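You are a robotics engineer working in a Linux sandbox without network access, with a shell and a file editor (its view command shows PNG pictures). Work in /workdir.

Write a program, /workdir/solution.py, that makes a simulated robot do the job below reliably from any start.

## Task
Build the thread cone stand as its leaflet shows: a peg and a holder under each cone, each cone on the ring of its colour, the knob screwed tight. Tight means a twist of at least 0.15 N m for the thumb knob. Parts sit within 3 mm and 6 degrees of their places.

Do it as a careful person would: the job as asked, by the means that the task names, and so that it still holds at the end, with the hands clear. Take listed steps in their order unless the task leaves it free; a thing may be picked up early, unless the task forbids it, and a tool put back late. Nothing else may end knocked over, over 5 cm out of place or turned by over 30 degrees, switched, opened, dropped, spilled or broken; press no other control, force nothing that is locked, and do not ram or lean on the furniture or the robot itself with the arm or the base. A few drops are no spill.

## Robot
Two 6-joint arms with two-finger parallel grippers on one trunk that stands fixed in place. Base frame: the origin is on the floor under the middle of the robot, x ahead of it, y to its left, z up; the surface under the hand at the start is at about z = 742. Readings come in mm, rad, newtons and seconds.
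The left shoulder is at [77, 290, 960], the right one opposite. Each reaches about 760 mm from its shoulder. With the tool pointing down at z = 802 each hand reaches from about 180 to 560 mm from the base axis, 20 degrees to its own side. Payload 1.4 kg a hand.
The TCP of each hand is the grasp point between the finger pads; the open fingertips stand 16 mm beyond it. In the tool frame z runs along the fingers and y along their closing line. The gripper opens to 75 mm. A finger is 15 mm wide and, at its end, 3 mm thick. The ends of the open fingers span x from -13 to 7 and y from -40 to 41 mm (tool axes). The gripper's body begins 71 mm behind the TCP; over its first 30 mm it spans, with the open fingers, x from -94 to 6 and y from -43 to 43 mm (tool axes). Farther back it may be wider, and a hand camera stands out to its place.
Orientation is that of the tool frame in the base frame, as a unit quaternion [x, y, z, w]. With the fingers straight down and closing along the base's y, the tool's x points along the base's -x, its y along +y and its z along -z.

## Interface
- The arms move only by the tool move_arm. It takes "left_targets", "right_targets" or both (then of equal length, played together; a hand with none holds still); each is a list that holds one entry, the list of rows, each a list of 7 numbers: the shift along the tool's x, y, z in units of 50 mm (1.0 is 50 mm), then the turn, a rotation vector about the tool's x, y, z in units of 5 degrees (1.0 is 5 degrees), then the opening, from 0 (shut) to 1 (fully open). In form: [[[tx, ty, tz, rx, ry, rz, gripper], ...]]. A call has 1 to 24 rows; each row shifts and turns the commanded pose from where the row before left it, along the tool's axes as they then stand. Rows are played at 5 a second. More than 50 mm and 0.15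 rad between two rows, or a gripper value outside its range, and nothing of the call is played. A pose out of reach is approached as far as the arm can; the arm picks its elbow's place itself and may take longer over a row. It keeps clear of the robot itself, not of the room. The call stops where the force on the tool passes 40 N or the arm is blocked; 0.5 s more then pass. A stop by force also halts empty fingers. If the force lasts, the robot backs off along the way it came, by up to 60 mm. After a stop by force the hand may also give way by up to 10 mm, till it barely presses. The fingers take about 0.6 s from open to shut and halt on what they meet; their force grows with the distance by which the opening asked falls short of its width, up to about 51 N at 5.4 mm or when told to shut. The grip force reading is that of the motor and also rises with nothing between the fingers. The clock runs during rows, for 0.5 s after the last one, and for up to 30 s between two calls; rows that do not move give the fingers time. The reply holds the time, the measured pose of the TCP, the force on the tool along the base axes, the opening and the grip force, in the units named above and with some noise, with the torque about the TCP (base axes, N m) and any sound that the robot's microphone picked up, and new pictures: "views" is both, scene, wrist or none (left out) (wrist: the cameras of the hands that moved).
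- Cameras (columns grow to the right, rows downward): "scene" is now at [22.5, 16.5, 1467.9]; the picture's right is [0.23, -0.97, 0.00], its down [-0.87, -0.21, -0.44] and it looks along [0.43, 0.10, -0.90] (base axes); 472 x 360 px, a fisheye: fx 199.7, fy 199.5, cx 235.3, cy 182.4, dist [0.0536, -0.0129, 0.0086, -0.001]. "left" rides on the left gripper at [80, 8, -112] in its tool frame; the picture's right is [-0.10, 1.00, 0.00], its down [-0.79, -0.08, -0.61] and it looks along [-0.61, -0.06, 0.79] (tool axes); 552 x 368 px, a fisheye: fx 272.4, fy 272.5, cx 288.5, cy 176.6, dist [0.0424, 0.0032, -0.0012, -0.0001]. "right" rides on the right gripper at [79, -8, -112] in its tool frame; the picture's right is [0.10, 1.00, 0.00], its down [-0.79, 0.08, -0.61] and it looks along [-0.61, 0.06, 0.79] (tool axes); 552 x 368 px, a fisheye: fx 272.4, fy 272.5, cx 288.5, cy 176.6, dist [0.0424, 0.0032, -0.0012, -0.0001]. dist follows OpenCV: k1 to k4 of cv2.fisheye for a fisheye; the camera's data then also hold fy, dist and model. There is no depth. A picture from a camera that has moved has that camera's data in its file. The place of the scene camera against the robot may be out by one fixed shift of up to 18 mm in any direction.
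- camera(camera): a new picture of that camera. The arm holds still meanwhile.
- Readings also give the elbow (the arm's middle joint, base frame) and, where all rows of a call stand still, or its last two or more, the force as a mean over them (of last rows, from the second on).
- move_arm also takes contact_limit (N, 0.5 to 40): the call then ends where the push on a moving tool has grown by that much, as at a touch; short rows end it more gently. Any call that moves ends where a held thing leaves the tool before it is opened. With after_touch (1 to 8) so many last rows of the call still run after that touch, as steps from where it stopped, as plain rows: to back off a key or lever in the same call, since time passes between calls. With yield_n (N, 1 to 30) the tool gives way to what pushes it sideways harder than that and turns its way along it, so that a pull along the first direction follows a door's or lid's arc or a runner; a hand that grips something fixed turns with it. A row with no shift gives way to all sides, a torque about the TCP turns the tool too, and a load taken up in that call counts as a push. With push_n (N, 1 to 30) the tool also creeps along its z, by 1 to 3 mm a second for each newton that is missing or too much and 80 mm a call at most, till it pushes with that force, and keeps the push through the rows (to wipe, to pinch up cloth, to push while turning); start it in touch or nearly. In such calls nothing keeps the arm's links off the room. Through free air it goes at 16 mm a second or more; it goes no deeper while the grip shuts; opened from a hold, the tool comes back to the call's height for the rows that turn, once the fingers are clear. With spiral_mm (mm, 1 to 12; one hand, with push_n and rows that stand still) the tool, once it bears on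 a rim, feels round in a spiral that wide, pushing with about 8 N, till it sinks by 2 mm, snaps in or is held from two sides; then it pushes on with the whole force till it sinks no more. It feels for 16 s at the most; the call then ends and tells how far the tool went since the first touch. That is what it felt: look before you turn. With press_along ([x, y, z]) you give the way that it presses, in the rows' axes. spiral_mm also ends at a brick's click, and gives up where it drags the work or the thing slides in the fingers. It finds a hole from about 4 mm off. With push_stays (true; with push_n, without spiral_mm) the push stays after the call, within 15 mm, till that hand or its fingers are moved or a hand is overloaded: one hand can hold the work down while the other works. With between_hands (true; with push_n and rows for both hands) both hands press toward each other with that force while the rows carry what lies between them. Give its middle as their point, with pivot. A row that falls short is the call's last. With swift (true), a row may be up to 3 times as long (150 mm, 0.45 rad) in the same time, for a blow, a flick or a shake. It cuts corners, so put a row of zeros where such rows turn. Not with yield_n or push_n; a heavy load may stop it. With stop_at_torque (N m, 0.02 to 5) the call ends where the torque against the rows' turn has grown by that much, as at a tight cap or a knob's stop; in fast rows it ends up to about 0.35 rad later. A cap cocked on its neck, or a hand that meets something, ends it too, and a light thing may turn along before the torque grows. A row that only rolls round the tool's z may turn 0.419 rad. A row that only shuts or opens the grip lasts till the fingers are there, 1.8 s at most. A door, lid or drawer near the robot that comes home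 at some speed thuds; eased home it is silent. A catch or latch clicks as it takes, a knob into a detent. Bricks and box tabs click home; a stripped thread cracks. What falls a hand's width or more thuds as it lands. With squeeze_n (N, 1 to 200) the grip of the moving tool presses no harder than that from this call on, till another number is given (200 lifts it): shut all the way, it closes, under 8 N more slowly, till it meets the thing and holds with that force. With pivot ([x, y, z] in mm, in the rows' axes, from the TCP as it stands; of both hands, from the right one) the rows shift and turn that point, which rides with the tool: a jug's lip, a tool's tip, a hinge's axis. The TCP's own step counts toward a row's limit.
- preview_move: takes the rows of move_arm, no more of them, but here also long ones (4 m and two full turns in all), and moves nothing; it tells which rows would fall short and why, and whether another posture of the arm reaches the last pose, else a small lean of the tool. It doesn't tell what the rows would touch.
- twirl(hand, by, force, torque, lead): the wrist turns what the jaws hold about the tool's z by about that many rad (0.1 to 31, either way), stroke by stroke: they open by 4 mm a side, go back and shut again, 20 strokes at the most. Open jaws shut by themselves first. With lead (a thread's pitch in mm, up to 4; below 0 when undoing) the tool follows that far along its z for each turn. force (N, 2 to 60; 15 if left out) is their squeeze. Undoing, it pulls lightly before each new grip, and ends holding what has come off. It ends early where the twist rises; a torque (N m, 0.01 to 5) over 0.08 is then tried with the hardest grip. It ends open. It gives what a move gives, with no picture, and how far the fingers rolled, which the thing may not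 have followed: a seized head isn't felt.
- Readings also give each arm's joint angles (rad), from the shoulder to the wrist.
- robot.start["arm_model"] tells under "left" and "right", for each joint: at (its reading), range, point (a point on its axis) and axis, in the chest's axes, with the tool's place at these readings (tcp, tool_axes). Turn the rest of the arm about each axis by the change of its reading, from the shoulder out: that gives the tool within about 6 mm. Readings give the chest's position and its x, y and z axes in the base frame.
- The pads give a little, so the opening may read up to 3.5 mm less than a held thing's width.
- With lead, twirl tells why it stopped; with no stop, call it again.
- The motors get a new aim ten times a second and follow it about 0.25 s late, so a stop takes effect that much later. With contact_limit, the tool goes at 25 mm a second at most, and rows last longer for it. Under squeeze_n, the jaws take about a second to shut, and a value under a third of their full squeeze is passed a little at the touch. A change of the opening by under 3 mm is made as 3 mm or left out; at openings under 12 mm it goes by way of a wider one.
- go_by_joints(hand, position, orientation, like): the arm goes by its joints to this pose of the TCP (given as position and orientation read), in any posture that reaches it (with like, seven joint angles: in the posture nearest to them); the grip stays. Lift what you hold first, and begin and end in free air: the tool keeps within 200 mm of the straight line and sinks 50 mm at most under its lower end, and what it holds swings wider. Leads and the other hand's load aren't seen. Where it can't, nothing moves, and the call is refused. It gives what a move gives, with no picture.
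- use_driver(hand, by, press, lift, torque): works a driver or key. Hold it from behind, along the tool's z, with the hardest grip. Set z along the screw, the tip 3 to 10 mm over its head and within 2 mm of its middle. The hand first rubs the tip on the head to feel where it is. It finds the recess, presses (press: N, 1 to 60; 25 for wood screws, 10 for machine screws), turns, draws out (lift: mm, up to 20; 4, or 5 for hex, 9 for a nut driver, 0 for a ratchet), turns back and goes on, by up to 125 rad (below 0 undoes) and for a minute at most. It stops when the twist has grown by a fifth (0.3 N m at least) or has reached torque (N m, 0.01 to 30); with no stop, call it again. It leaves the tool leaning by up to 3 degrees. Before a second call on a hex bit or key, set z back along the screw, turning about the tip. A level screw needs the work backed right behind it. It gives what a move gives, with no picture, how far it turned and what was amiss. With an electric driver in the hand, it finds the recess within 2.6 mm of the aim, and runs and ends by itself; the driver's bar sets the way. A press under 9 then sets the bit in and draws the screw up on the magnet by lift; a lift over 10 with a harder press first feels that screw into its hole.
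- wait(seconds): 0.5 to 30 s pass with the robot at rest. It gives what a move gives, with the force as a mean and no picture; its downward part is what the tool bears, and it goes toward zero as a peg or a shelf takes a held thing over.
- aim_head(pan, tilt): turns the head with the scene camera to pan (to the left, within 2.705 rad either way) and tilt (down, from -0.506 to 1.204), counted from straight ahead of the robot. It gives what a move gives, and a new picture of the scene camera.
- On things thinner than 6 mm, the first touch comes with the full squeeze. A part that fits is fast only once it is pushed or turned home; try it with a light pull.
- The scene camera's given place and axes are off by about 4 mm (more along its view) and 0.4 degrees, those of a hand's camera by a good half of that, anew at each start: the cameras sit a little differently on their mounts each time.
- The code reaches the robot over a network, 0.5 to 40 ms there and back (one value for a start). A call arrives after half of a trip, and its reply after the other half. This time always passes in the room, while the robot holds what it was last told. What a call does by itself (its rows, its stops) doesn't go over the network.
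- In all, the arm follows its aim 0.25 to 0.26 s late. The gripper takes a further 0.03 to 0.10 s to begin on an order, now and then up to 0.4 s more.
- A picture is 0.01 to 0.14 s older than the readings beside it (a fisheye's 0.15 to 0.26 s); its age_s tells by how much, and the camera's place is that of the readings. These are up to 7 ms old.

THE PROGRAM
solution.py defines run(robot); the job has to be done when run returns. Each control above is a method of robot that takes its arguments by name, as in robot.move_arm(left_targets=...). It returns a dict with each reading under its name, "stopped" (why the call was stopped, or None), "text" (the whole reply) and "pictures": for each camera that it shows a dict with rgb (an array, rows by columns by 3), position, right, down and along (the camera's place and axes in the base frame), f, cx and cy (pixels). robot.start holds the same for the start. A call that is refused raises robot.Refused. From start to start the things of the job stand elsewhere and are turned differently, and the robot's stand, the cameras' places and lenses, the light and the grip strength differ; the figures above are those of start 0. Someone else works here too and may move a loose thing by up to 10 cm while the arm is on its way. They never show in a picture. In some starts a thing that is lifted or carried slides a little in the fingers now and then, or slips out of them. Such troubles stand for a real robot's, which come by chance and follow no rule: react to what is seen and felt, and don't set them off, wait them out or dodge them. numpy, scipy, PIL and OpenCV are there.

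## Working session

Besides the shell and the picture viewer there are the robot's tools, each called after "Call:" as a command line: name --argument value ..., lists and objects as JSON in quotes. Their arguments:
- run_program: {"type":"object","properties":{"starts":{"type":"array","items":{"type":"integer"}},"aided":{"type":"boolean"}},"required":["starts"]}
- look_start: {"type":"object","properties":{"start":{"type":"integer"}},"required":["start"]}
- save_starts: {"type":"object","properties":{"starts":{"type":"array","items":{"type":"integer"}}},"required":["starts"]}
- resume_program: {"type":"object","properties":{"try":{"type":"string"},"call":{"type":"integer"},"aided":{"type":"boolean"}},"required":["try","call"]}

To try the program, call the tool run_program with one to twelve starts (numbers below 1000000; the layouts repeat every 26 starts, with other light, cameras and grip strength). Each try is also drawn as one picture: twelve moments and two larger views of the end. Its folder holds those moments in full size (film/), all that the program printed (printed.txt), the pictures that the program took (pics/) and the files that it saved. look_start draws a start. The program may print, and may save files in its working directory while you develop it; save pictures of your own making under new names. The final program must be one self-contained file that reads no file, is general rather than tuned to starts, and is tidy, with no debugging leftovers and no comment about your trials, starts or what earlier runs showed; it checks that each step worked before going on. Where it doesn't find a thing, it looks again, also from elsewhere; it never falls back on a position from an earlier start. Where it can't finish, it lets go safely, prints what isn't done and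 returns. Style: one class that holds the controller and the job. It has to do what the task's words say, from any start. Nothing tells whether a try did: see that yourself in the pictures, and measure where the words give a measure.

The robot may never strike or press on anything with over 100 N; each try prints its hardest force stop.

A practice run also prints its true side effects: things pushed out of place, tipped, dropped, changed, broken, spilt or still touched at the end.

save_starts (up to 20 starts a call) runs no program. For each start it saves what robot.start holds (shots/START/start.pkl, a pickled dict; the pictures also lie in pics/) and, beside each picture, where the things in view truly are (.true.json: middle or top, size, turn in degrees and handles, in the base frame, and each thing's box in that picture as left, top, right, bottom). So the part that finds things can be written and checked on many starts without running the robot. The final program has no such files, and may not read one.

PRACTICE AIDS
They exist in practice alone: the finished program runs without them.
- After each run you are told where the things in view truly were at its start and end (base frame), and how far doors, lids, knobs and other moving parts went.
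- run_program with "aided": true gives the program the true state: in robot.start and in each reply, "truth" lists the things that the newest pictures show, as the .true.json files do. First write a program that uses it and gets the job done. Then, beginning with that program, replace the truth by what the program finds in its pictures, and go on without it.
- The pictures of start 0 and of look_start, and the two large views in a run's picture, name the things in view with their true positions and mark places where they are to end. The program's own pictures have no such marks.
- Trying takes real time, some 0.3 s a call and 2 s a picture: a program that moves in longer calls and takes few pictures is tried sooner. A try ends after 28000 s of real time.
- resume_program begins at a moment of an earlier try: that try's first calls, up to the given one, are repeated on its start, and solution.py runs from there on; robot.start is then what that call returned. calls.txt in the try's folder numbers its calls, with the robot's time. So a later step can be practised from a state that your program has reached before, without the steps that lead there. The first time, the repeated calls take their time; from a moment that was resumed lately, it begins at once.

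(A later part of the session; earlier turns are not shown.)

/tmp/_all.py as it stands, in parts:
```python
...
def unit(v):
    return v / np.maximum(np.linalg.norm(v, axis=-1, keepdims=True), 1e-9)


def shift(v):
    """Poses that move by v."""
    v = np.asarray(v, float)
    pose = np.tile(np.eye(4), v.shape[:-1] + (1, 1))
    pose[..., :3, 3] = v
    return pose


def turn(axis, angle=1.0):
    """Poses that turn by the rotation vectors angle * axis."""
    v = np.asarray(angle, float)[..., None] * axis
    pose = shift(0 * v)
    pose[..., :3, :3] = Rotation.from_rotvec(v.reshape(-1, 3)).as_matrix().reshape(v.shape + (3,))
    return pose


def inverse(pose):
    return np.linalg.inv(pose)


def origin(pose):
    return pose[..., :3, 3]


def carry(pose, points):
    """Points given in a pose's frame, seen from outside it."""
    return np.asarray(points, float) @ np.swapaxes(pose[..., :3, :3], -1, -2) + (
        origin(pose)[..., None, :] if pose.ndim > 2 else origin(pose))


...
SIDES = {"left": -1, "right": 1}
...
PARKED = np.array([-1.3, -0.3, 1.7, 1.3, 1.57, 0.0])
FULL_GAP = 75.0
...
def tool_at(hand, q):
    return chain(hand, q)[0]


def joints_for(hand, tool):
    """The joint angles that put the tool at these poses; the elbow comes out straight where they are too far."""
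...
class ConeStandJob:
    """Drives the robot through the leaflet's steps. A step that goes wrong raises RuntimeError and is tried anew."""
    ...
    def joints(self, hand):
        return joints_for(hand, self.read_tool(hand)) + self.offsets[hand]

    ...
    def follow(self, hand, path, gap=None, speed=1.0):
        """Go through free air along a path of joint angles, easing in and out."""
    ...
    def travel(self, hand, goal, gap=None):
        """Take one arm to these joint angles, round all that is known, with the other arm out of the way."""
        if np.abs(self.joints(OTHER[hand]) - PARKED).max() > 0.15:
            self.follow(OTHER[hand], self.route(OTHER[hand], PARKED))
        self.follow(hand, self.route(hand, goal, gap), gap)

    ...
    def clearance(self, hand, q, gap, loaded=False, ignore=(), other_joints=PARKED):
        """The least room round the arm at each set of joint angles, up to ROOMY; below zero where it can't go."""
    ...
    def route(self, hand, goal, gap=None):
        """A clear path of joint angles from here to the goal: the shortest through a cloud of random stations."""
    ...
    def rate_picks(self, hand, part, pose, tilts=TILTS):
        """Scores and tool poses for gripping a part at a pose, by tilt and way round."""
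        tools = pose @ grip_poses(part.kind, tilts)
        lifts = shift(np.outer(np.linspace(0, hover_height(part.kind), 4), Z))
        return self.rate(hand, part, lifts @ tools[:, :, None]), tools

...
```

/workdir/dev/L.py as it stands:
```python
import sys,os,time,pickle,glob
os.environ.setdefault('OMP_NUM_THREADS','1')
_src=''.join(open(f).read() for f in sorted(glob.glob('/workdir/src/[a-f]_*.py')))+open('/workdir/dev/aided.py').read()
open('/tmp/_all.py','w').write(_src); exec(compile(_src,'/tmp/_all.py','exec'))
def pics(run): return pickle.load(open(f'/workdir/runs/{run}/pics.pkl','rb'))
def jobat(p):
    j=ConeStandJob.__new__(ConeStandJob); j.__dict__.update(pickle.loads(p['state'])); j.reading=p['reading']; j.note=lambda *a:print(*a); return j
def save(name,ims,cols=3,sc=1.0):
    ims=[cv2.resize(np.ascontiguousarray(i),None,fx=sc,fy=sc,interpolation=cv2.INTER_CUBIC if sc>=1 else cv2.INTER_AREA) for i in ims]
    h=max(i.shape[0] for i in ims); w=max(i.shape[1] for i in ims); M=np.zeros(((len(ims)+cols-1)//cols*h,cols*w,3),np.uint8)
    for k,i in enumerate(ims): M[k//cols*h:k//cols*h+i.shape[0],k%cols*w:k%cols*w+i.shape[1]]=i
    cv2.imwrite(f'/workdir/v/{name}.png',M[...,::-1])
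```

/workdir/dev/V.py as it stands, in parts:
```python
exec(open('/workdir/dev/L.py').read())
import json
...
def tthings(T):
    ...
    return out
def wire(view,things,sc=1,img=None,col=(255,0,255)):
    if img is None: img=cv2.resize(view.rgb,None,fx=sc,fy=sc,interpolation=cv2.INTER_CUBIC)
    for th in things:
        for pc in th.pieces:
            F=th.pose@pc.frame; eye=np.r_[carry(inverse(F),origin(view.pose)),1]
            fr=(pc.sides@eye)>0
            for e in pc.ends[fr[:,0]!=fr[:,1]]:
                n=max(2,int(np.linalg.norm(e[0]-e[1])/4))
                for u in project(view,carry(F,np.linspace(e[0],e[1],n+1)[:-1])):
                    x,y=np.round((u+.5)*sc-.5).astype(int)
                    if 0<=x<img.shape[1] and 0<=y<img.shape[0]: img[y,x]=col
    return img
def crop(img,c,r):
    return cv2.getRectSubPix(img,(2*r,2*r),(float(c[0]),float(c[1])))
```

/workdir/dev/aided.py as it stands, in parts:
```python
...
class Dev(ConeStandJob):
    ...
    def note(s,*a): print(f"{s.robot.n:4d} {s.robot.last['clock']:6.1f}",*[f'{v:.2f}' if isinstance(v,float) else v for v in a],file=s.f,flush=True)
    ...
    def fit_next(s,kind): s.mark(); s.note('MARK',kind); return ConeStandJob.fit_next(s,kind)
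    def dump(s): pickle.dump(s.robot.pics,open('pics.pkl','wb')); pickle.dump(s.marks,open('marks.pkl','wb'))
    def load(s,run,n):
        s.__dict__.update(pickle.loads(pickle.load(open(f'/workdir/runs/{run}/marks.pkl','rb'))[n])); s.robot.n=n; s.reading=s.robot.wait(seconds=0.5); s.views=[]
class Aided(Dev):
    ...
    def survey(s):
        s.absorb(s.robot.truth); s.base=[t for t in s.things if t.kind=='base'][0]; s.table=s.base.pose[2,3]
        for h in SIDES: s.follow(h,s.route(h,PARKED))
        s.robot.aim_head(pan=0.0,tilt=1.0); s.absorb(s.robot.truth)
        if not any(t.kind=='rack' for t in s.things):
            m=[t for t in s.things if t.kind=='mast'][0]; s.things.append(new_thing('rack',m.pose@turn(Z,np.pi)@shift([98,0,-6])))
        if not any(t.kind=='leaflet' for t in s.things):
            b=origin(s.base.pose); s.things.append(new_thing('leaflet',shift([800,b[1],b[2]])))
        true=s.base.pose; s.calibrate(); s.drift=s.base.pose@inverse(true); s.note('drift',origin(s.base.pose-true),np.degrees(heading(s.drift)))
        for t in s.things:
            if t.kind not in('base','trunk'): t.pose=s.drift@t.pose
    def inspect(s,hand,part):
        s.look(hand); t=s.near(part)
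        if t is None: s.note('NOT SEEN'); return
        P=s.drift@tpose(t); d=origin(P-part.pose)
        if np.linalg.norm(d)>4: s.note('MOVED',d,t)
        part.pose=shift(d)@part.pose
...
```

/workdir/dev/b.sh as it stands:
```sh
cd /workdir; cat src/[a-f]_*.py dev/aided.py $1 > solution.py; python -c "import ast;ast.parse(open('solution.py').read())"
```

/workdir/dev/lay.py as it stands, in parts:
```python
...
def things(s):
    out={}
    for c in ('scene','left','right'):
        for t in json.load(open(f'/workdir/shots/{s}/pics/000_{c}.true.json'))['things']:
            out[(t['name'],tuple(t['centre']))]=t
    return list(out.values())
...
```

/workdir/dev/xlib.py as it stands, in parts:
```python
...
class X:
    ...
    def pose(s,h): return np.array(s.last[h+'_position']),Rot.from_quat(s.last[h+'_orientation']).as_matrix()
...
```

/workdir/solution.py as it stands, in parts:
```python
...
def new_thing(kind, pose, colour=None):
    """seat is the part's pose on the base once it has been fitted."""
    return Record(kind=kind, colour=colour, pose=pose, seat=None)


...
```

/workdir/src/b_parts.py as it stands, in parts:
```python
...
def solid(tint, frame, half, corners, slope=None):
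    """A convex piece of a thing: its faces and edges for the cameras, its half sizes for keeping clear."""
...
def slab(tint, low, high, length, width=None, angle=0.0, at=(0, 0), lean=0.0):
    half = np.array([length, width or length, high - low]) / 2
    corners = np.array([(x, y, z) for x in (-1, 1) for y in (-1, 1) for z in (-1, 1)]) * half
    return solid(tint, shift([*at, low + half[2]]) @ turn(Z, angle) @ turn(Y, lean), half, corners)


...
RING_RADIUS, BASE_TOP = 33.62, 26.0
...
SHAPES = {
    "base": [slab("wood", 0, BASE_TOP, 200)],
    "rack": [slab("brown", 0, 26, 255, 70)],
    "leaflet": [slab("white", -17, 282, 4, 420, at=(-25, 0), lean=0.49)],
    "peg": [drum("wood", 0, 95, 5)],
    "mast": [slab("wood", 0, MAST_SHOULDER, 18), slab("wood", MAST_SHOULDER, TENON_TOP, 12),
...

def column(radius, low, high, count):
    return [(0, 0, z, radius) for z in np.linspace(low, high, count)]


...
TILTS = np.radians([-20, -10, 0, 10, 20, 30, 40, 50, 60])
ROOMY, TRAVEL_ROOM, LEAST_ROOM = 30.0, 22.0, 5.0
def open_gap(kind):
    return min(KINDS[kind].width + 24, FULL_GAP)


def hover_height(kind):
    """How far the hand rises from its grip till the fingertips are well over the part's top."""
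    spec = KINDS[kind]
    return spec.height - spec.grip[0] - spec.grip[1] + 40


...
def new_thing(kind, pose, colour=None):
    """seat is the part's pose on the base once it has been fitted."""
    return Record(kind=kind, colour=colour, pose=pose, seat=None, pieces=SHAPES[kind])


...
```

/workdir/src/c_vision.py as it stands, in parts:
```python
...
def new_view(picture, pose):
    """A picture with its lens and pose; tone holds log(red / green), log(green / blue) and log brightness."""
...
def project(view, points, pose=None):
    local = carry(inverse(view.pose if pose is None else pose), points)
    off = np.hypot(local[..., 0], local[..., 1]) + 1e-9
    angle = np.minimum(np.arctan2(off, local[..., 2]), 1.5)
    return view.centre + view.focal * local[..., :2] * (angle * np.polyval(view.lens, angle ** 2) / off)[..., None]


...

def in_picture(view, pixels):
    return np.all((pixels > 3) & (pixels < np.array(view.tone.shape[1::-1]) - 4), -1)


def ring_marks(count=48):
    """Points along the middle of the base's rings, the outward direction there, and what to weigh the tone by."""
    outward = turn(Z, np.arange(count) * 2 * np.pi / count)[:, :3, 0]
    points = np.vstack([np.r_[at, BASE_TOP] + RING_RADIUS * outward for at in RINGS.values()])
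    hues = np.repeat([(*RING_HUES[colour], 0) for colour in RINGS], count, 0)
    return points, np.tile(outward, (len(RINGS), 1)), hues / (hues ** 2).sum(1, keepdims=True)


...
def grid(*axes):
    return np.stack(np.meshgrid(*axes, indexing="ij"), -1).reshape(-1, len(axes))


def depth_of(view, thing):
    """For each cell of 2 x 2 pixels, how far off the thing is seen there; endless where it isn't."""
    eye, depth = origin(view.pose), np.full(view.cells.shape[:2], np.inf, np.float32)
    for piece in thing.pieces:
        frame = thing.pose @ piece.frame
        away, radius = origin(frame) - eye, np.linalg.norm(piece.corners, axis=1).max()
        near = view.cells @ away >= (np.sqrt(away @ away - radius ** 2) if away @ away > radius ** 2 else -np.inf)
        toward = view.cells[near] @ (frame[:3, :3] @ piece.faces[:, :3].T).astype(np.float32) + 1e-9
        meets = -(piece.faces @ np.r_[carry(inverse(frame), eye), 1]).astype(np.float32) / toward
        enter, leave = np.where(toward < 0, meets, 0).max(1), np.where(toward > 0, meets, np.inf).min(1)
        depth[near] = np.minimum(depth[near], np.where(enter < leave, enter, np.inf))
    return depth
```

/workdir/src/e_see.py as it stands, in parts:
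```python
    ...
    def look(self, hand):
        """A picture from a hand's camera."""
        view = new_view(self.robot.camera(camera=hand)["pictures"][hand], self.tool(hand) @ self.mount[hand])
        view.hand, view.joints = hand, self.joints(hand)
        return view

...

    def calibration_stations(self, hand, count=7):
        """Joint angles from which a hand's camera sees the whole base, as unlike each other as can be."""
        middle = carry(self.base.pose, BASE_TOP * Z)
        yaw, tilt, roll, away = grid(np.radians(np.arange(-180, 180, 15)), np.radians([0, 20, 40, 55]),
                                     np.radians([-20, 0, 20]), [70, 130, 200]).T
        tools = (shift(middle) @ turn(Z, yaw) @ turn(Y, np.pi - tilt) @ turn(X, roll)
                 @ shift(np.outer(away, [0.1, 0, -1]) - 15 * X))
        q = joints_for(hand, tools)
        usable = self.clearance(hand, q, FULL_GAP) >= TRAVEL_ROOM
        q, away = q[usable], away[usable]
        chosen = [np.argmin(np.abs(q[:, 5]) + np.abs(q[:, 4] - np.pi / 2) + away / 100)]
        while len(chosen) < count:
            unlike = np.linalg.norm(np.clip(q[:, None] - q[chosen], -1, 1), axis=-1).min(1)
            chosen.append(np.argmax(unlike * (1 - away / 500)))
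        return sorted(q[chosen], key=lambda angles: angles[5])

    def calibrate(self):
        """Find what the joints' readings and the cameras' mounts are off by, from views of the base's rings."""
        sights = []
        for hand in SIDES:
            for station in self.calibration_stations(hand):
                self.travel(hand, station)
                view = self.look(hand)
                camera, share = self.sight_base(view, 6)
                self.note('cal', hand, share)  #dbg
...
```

View /workdir/v/a.png

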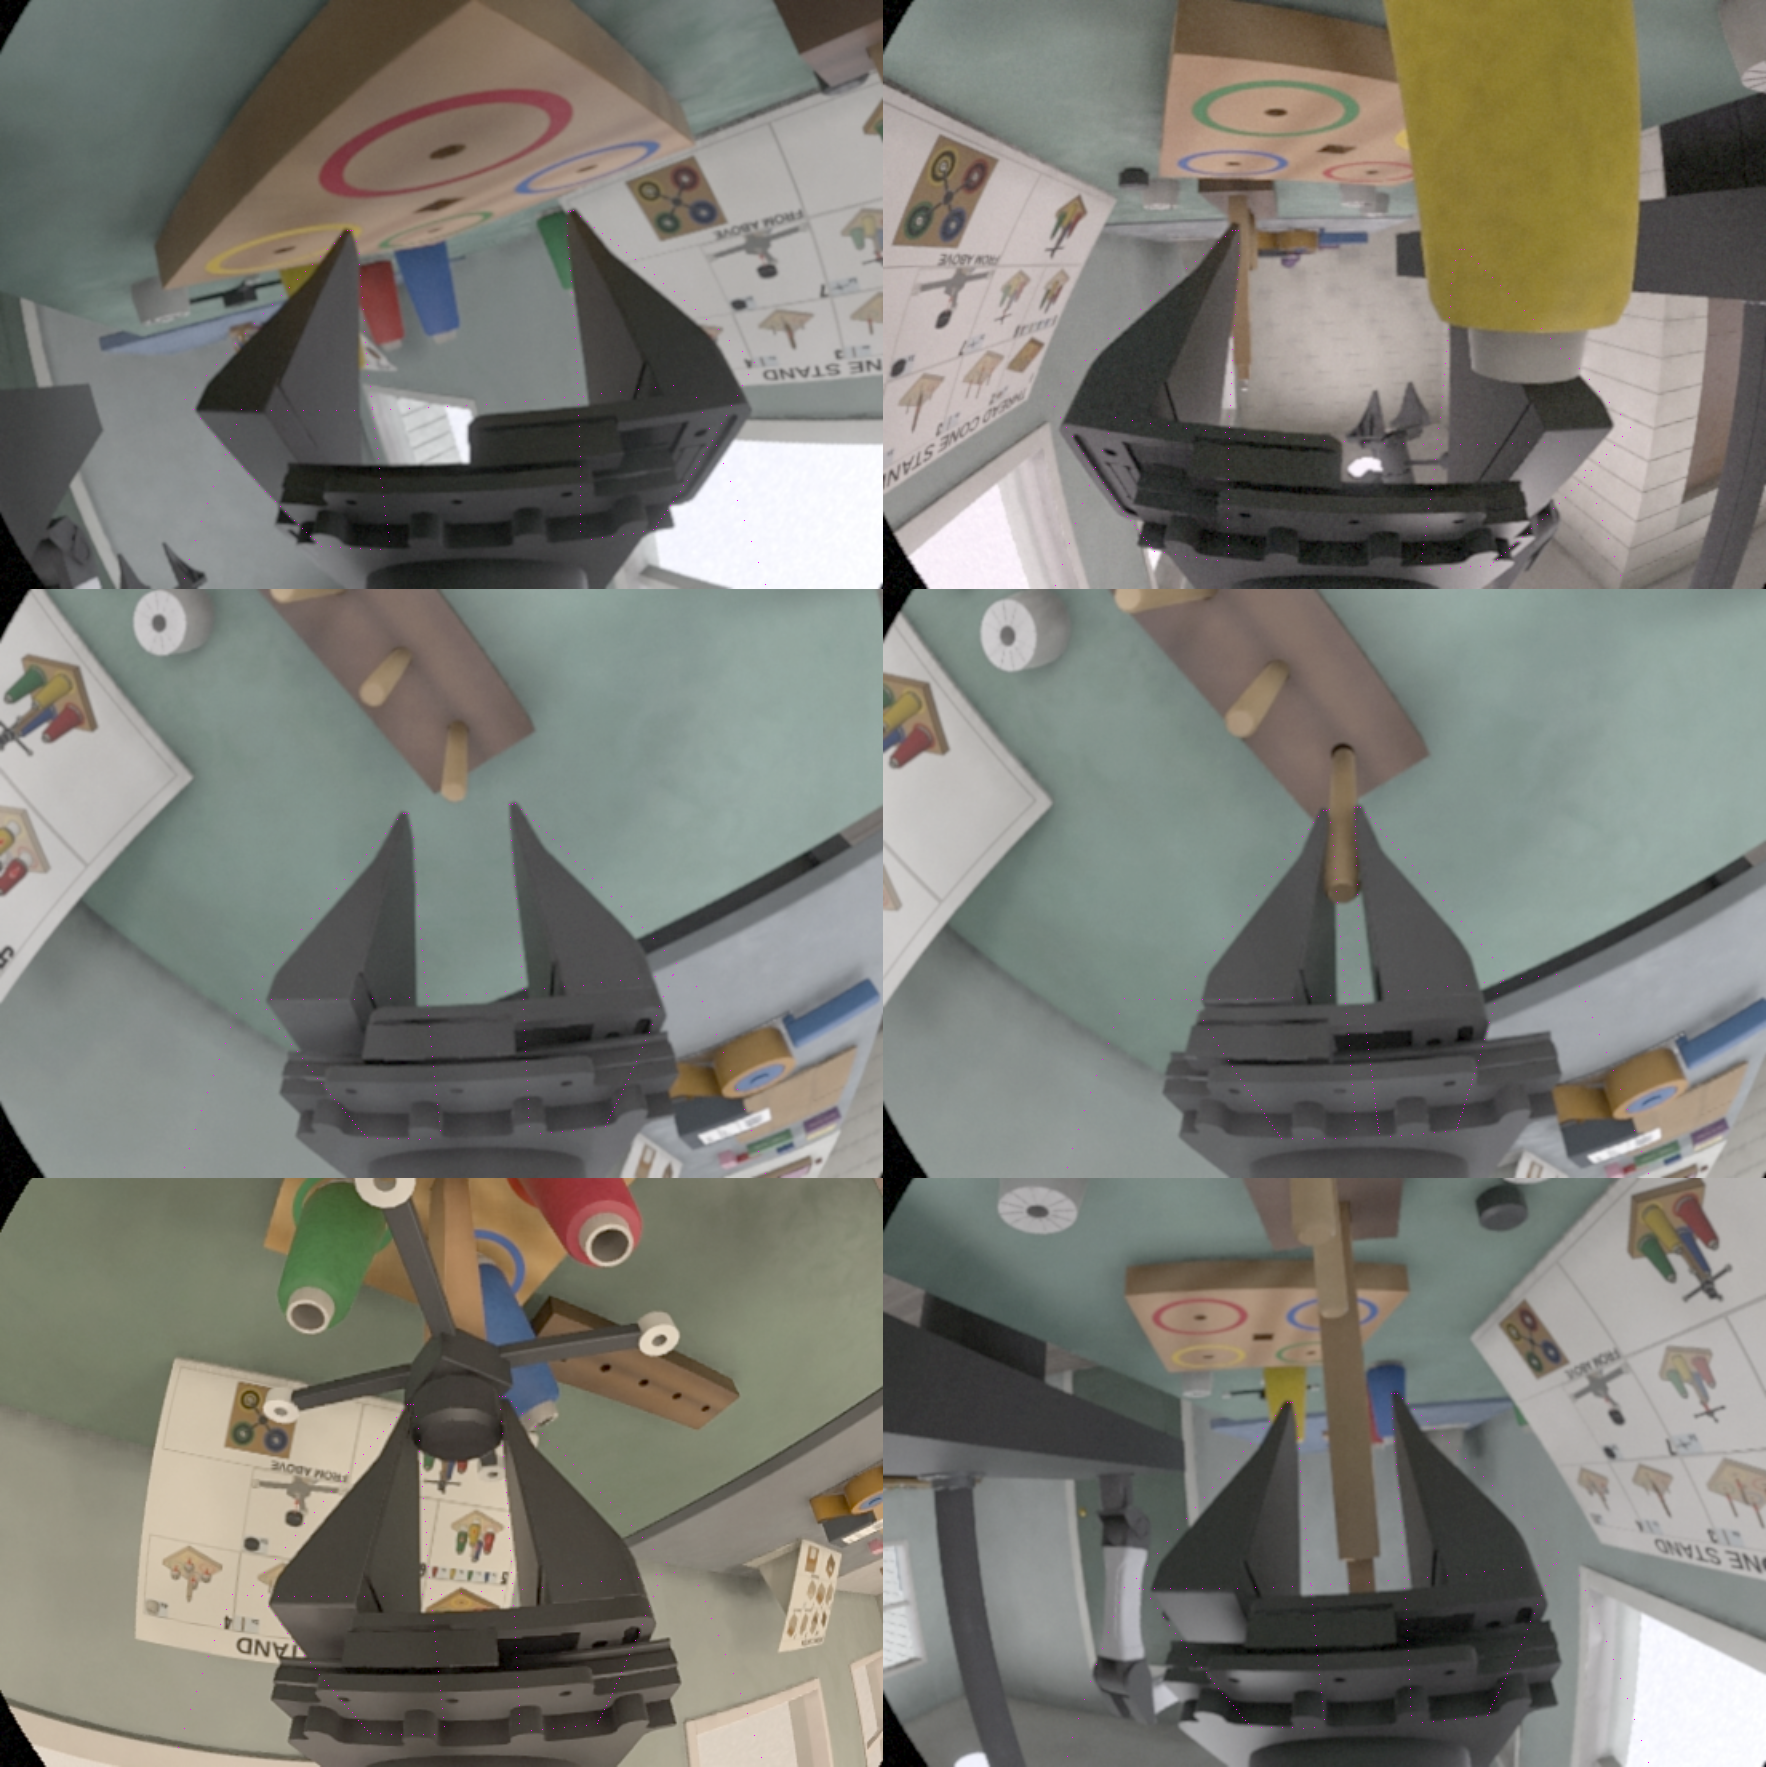

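```bash
cd /workdir; python - <<'E'
import re
def sub(f,a,b):
    s=open(f).read(); assert a in s,(f,a); open(f,'w').write(s.replace(a,b,1))
sub('src/b_parts.py','''def column(''','''def hand_pieces(gap):
    """The fingers and the gripper's body as its own camera sees them, in the tool's frame."""
    levels = [(16, (-4, 6), 2), (-22, (-38, 7), 14), (-58, (-95, 7), 30)]
    fingers = [np.array([(x, side * (gap / 2 + y), z) for z, xs, thick in levels for x in xs for y in (0, thick)], float)
               for side in (-1, 1)]
    return [solid(None, np.eye(4), 0, corners) for corners in fingers] + [slab(None, -140, -60, 100, 80, at=(-44, 0))]


def column(''')
s=open('src/e_see.py').read()
a=s.index('    def calibration_stations'); b=s.index('    def calibrate(')
s=s[:a]+'''    def calibration_stations(self, hand, count=8):
        """Joint angles from which a hand's camera sees the base's rings well, as unlike each other as can be."""
        yaw, tilt, roll, away = grid(np.radians(np.arange(-180, 180, 15)), np.radians([-15, 0, 15, 30]),
                                     np.radians([-25, 0, 25]), [200, 250, 300, 350]).T
        sight = self.mount[hand] @ turn(X, 0.33)
        axes = turn(Z, yaw) @ turn(Y, np.pi - tilt) @ turn(X, roll)
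        tools = shift(carry(self.base.pose, BASE_TOP * Z)) @ axes @ shift(-carry(sight, np.outer(away, Z)))
        q = joints_for(hand, tools)
        usable = ((axes @ sight)[:, 2, 2] < -0.6) & (q[:, 2] > 0.9)
        for way in (X, -X, Y, -Y, -Z):
            usable[usable] = self.clearance(hand, joints_for(hand, shift(22 * way) @ tools[usable]), FULL_GAP) >= TRAVEL_ROOM
        q, away = q[usable], away[usable]
        chosen = [np.argmin(np.abs(q[:, 5]) + np.abs(q[:, 4] - np.pi / 2) + away / 100)]
        while len(chosen) < count:
            unlike = np.linalg.norm(np.clip(q[:, None] - q[chosen], -1, 1), axis=-1).min(1)
            chosen.append(np.argmax(unlike * (1 - away / 800)))
        return sorted(q[chosen], key=lambda angles: angles[5])

    def lookouts(self, hand):
        """Joint angles from which a hand's camera looks over its half of the table from high up."""
        spots = [(330, 130, 0.0), (300, 420, 0.0), (450, 400, 0.45), (450, 130, 0.45)]
        return [joints_for(hand, shift([x, -SIDES[hand] * y, self.table + 280]) @ turn(Y, np.pi - tilt))
                for x, y, tilt in spots]

    def rise_and_park(self):
        """From the start, where nothing is known yet: lift both hands over everything and swing them aside."""
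        for hand in SIDES:
            self.follow(hand, [self.joints(hand) - [0, 0.35, 0, 0, 0, 0], PARKED])

'''+s[b:]
open('src/e_see.py','w').write(s)
sub('dev/aided.py',"""    def dump(s): pickle.dump(s.robot.pics,open('pics.pkl','wb')); pickle.dump(s.marks,open('marks.pkl','wb'))""",
"""    def dump(s):
        for k in range(0,len(s.robot.pics),50): pickle.dump(s.robot.pics[k:k+50],open(f'pics{k//50}.pkl','wb'))
        pickle.dump(s.marks,open('marks.pkl','wb'))""")
sub('dev/L.py',"""def pics(run): return pickle.load(open(f'/workdir/runs/{run}/pics.pkl','rb'))""","""def pics(run): return [p for f in sorted(glob.glob(f'/workdir/runs/{run}/pics*.pkl')) for p in pickle.load(open(f,'rb'))]""")
sub('dev/aided.py',"for h in SIDES: s.follow(h,s.route(h,PARKED))","s.rise_and_park()")
sub('src/b_parts.py',"seat=None, pieces=SHAPES[kind])","seat=None)")
sub('src/c_vision.py','''def depth_of(view, thing):
    """For each cell of 2 x 2 pixels, how far off the thing is seen there; endless where it isn't."""''','''def depth_of(view, pose, pieces):
    """For each cell of 2 x 2 pixels, how far off these pieces are seen there; endless where they aren't."""''')
sub('src/c_vision.py','''    for piece in thing.pieces:
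        frame = thing.pose @ piece.frame''','''    for piece in pieces:
        frame = pose @ piece.frame''')
s=open('dev/V.py').read()
a=s.index('def wire'); b=s.index('def crop')
s=s[:a]+'''def wire(view,things,sc=1,img=None,col=(255,0,255),gamma=1):
    if img is None: img=cv2.resize((255*(view.rgb/255.)**gamma).astype(np.uint8),None,fx=sc,fy=sc,interpolation=cv2.INTER_CUBIC)
    for th in things:
        for pc in getattr(th,'pieces',None) or SHAPES[th.kind]:
            F=th.pose@pc.frame; eye=np.r_[carry(inverse(F),origin(view.pose)),1]
            fr=(pc.sides@eye)>0
            for e in pc.ends[fr[:,0]!=fr[:,1]]:
                n=max(1,int(np.linalg.norm(e[0]-e[1])/6))
                u=project(view,carry(F,np.linspace(e[0],e[1],n+1)))
                if np.abs(u).max()<900: cv2.polylines(img,[np.round(((u+.5)*sc-.5)*16).astype(np.int32)],False,col,1,cv2.LINE_8,4)
    return img
'''+s[b:]
open('dev/V.py','w').write("import sys; sys.path.insert(0,'/workdir/dev')\n"+s)
open('dev/ed.py','w').write('''def sub(f,a,b):
    f='/workdir/'+f; s=open(f).read(); assert s.count(a)==1,(f,a,s.count(a)); open(f,'w').write(s.replace(a,b,1))
def between(f,a,b,new):
    f='/workdir/'+f; s=open(f).read(); i=s.index(a); j=s.index(b,i+1) if b else len(s); open(f,'w').write(s[:i]+new+s[j:])
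''')
E
cat > dev/m4.py <<'E'
def main(job):
    job.survey()
    for hand in ('right','left'):
        for q in job.lookouts(hand):
            try: job.travel(hand,q,75); job.look(hand)
            except RuntimeError as e: job.note('lookout',e,q)
        for kind in (('cone','cross') if hand=='right' else ('peg','mast','holder','knob')):
            best=None
            for part in [t for t in job.things if t.kind==kind]:
                sc,tools=job.rate_picks(hand,part,part.pose); sc=sc-3*np.abs(TILTS-0.15)[:,None]
                k=np.unravel_index(sc.argmax(),sc.shape)
                if np.isfinite(sc[k]) and (best is None or sc[k]>best[0]): best=sc[k],tools[k],part
            if best:
                job.travel(hand,joints_for(hand,shift(hover_height(kind)*Z)@best[1]),open_gap(kind)); job.note('hover',kind); job.inspect(hand,best[2])
E
sh dev/b.sh dev/m4.py; cat > /tmp/a.py <<'E'
exec(open('/workdir/dev/V.py').read())
for s in range(26):
    st=pickle.load(open(f'/workdir/shots/{s}/start.pkl','rb'))
    j=ConeStandJob(Record(start=st)); j.things+=tthings(laythings(s)); j.base=[t for t in j.things if t.kind=='base'][0]; j.table=j.base.pose[2,3]
    j.things.append(new_thing('leaflet',shift([j.base.pose[0,3]+300,j.base.pose[1,3],j.table])))
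    o=[]
    for h in SIDES:
        q=np.array(j.calibration_stations(h)); d=np.linalg.norm(origin(tool_at(h,q)@j.mount[h]-j.base.pose),axis=1)
        path=np.vstack([np.linspace(j.joints(h),j.joints(h)-[0,.35,0,0,0,0],10),np.linspace(j.joints(h)-[0,.35,0,0,0,0],PARKED,30)])
        o+=[np.ptp(q,axis=0),int(d.min()),int(d.max()),j.clearance(h,np.array(j.lookouts(h)),75).round(),j.clearance(h,path,75)[[0,5,10,20,30]].round()]
    print(s,*o)
E
python /tmp/a.py | sed 's/\. / /g; s/  */ /g'
```

```text
0 [0.7 0.6 1 1.2 1 3.8] 217 317 [-4 12 30 30.] [30 30 30 30 30.] [0.5 0.7 1.1 1 1 3.8] 218 274 [-4 12 30 30.] [27 27 27 30 30.]
1 [0.3 0.6 0.6 0.6 0.6 3.6] 217 373 [ 3 18 30 30.] [30 30 30 30 30.] [0.5 0.7 1.1 0.9 1 3.8] 217 274 [ 3 18 30 30.] [30 30 30 30 30.]
2 [0.5 0.6 0.9 0.7 0.9 3.8] 217 370 [ 9 24 30 30.] [30 30 30 30 30.] [0.4 0.4 0.7 0.8 1 3.8] 218 275 [ 9 24 30 30.] [13 13 13 30 30.]Traceback (most recent call last):
  File "/tmp/a.py", line 8, in <module>
    q=np.array(j.calibration_stations(h)); d=np.linalg.norm(origin(tool_at(h,q)@j.mount[h]-j.base.pose),axis=1)
               ~~~~~~~~~~~~~~~~~~~~~~^^^
  File "/tmp/_all.py", line 678, in calibration_stations
    chosen = [np.argmin(np.abs(q[:, 5]) + np.abs(q[:, 4] - np.pi / 2) + away / 100)]
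              ~~~~~~~~~^^^^^^^^^^^^^^^^^^^^^^^^^^^^^^^^^^^^^^^^^^^^^^^^^^^^^^^^^^^^
    return _wrapfunc(a, 'argmin', axis=axis, out=out, **kwds)
    return bound(*args, **kwds)
ValueError: attempt to get argmin of an empty sequence
```

```bash
cd /workdir; python - <<'E'
exec(open('dev/ed.py').read())
between('src/e_see.py','    def calibration_stations','    def lookouts','''    def calibration_stations(self, hand, count=8):
        """Joint angles from which a hand's camera sees the base's rings well, as unlike each other as can be."""
        *place, yaw, tilt, roll = self.random.uniform([-230, -330, 110, -2.2, -0.3, -0.6], [130, 330, 300, 2.2, 0.7, 0.6],
                                                      (8000, 6)).T
        tools = shift(origin(self.base.pose) + np.transpose(place)) @ turn(Z, yaw) @ turn(Y, np.pi - tilt) @ turn(X, roll)
        view = new_view(self.robot.start["pictures"][hand], self.mount[hand])
        rings = carry(self.base.pose, ring_marks(6)[0])
        pixels = project(view, rings, tools @ self.mount[hand])
        free = np.isinf(at_cells(depth_of(view, np.eye(4), hand_pieces(FULL_GAP)), pixels + [0, 15]))
        shown = (free & in_picture(view, pixels, 20)).mean(1)
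        away = origin(tools @ self.mount[hand]) - rings.mean(0)
        q = joints_for(hand, tools)
        worth = shown ** 3 * np.minimum(unit(away)[:, 2], 0.8) / np.maximum(np.linalg.norm(away, axis=1), 280) * (q[:, 2] > 0.9)
        for way in (0 * Z, X, -X, Y, -Y, -Z):
            tried = worth > 0.3 * worth.max()
            worth[tried] *= self.clearance(hand, joints_for(hand, shift(22 * way) @ tools[tried]), FULL_GAP) >= TRAVEL_ROOM
            worth[~tried] = 0
        chosen = [np.argmax(worth / (1 + np.abs(q[:, 5])))]
        while len(chosen) < count:
            unlike = np.linalg.norm(np.clip(q[:, None] - q[chosen], -1, 1), axis=-1).min(1)
            chosen.append(np.argmax(unlike * worth ** 1.5))
        self.note('stations', (worth > 0).sum(), worth[chosen] * 3500)  #dbg
        return sorted(q[chosen][worth[chosen] > 0], key=lambda angles: angles[5])

''')
sub('src/e_see.py',"(330, 130, 0.0), (300, 420, 0.0)","(330, 130, 0.15), (300, 420, 0.15)")
sub('src/e_see.py',"self.table + 280","self.table + 270")
sub('src/c_vision.py','''def in_picture(view, pixels):
    return np.all((pixels > 3) & (pixels < np.array(view.tone.shape[1::-1]) - 4), -1)''','''def at_cells(cells, pixels):
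    index = np.clip((pixels + 0.5) // 2, 0, np.array(cells.shape[1::-1]) - 1).astype(int)
    return cells[index[..., 1], index[..., 0]]


def in_picture(view, pixels, margin=3):
    return np.all((pixels > margin) & (pixels < np.array(view.tone.shape[1::-1]) - 1 - margin), -1)''')
E
sed -i 's/j=ConeStandJob(Record(start=st));/j=ConeStandJob(Record(start=st)); j.note=lambda *a:o.extend([a[1],a[2].min().round()]);/; s/,j.clearance(h,np.array(j.lookouts(h)),75).round(),j.clearance(h,path,75)\[\[0,5,10,20,30\]\].round()/,j.clearance(h,np.array(j.lookouts(h)),75).min().round(),j.clearance(h,path,75).min().round()/' /tmp/a.py; time python /tmp/a.py | sed 's/\. / /g; s/  */ /g; s/\.0//g'
```

```text
0 628 6 [0.7 1.1 1.3 1 1 3 ] 274 433 30 30 634 6 [0.6 0.6 0.9 1 1.1 2.3] 298 363 30 27
1 385 6 [0.5 0.4 0.9 1.1 0.8 2.8] 294 417 30 30 689 7 [0.4 0.9 1.1 1.1 1 3.4] 267 396 30 30
2 515 6 [0.7 0.2 0.7 1.2 0.7 2.6] 294 435 30 30 599 7 [0.5 0.7 1 0.9 0.9 3.4] 267 438 30 13
3 199 4 [0.5 0.7 0.9 0.7 0.8 3.1] 343 548 30 30 704 7 [0.5 1 1.7 1.3 0.8 3.5] 298 423 30 16
4 547 6 [0.7 0.7 0.9 1.1 0.8 3 ] 298 396 30 30 745 7 [0.6 0.7 1.2 1.1 0.8 3.6] 266 438 30 30
5 535 6 [0.4 0.6 1 0.9 0.9 2.5] 276 424 30 30 779 7 [0.6 1 1.2 0.9 0.9 3.5] 294 382 30 27
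6 580 6 [0.6 0.6 1.2 1.1 0.8 2.9] 295 411 30 30 759 7 [0.8 0.7 0.8 0.9 0.7 3.3] 298 391 30 30
7 538 7 [0.9 0.8 1.3 1 0.7 3 ] 287 418 30 30 652 6 [0.8 0.9 1 1 0.9 2.5] 285 401 30 30
8 650 7 [0.6 0.4 1 1.2 0.9 2.2] 295 419 30 30 803 7 [0.6 1.1 1.3 1.1 0.8 3.7] 267 438 30 30
9 501 6 [0.4 0.6 0.9 0.7 0.7 2.9] 276 424 30 30 750 7 [0.8 1.3 1.2 0.9 1 3.5] 278 392 30 30
10 614 6 [0.6 0.8 1 0.9 1 3.3] 264 433 30 30 691 6 [0.5 0.6 0.9 1.1 1 3.4] 320 423 30 30
11 583 7 [0.6 0.8 1.2 0.8 1 3 ] 294 418 30 30 663 7 [0.6 0.8 1 0.9 0.9 3.5] 278 358 30 30
12 614 6 [0.6 0.9 1.4 1.1 0.6 3.1] 292 434 30 21 417 5 [0.5 0.6 0.9 1 1 2.7] 299 432 30 30
13 733 7 [0.9 0.6 1 1 0.6 3.2] 264 417 30 30 665 7 [0.6 0.8 1.2 1.1 0.8 2.7] 300 386 30 9
14 546 7 [0.5 0.8 1 0.9 1 2.9] 276 424 30 30 658 7 [0.7 1.4 1.5 0.7 0.9 3 ] 278 409 30 30
15 523 6 [0.5 0.9 1 1 0.6 3.2] 309 434 30 30 497 7 [0.5 0.7 0.9 1 0.8 2.7] 266 409 30 21
16 737 7 [0.5 0.7 1.2 0.9 0.8 3.2] 282 396 30 30 593 7 [0.7 0.7 0.9 1.1 0.9 2.7] 320 425 30 30
17 735 7 [0.6 0.9 1.4 1.1 0.9 3.3] 295 402 30 30 639 6 [0.6 0.7 1.1 1 0.6 2.5] 309 401 30 20
18 696 6 [0.5 0.9 1.3 0.9 1.1 3.1] 281 418 30 30 640 6 [0.3 0.7 1.1 1.1 1.1 3.2] 320 411 30 30
19 496 6 [0.3 0.7 1.2 1.1 0.9 3 ] 275 394 30 30 687 7 [0.6 0.7 1.3 1.1 1 3.6] 298 437 30 30
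20 765 7 [0.5 0.8 1.4 1 1 3 ] 270 382 30 30 682 6 [0.5 0.7 1 1 0.8 3.3] 319 416 30 30
21 517 7 [0.6 0.6 1 1.1 0.9 3 ] 292 396 30 30 737 7 [0.5 0.7 1.3 1.2 0.9 3.4] 267 381 30 30
22 666 7 [0.9 1 1.4 1.2 0.6 3.5] 285 417 30 30 649 6 [0.5 0.8 1.1 1.1 1.1 2.9] 267 461 30 30
23 507 6 [0.4 0.6 1 0.8 0.6 2.9] 294 424 30 30 793 7 [0.8 0.7 1.1 0.9 0.9 2.7] 298 382 30 30
24 558 6 [0.7 0.9 1 1 0.7 2.9] 299 430 30 30 615 7 [0.9 1 1.3 0.7 1.2 2.7] 278 416 30 30
25 722 7 [0.6 0.7 0.9 1.1 0.6 3 ] 287 396 30 30 441 6 [0.5 0.5 0.7 1 0.7 2.7] 267 400 30 28
real	0m14.536s
user	0m13.805s
sys	0m0.391s
```

```bash
cd /workdir; sh dev/b.sh dev/m4.py
```

```text
(no output)
```

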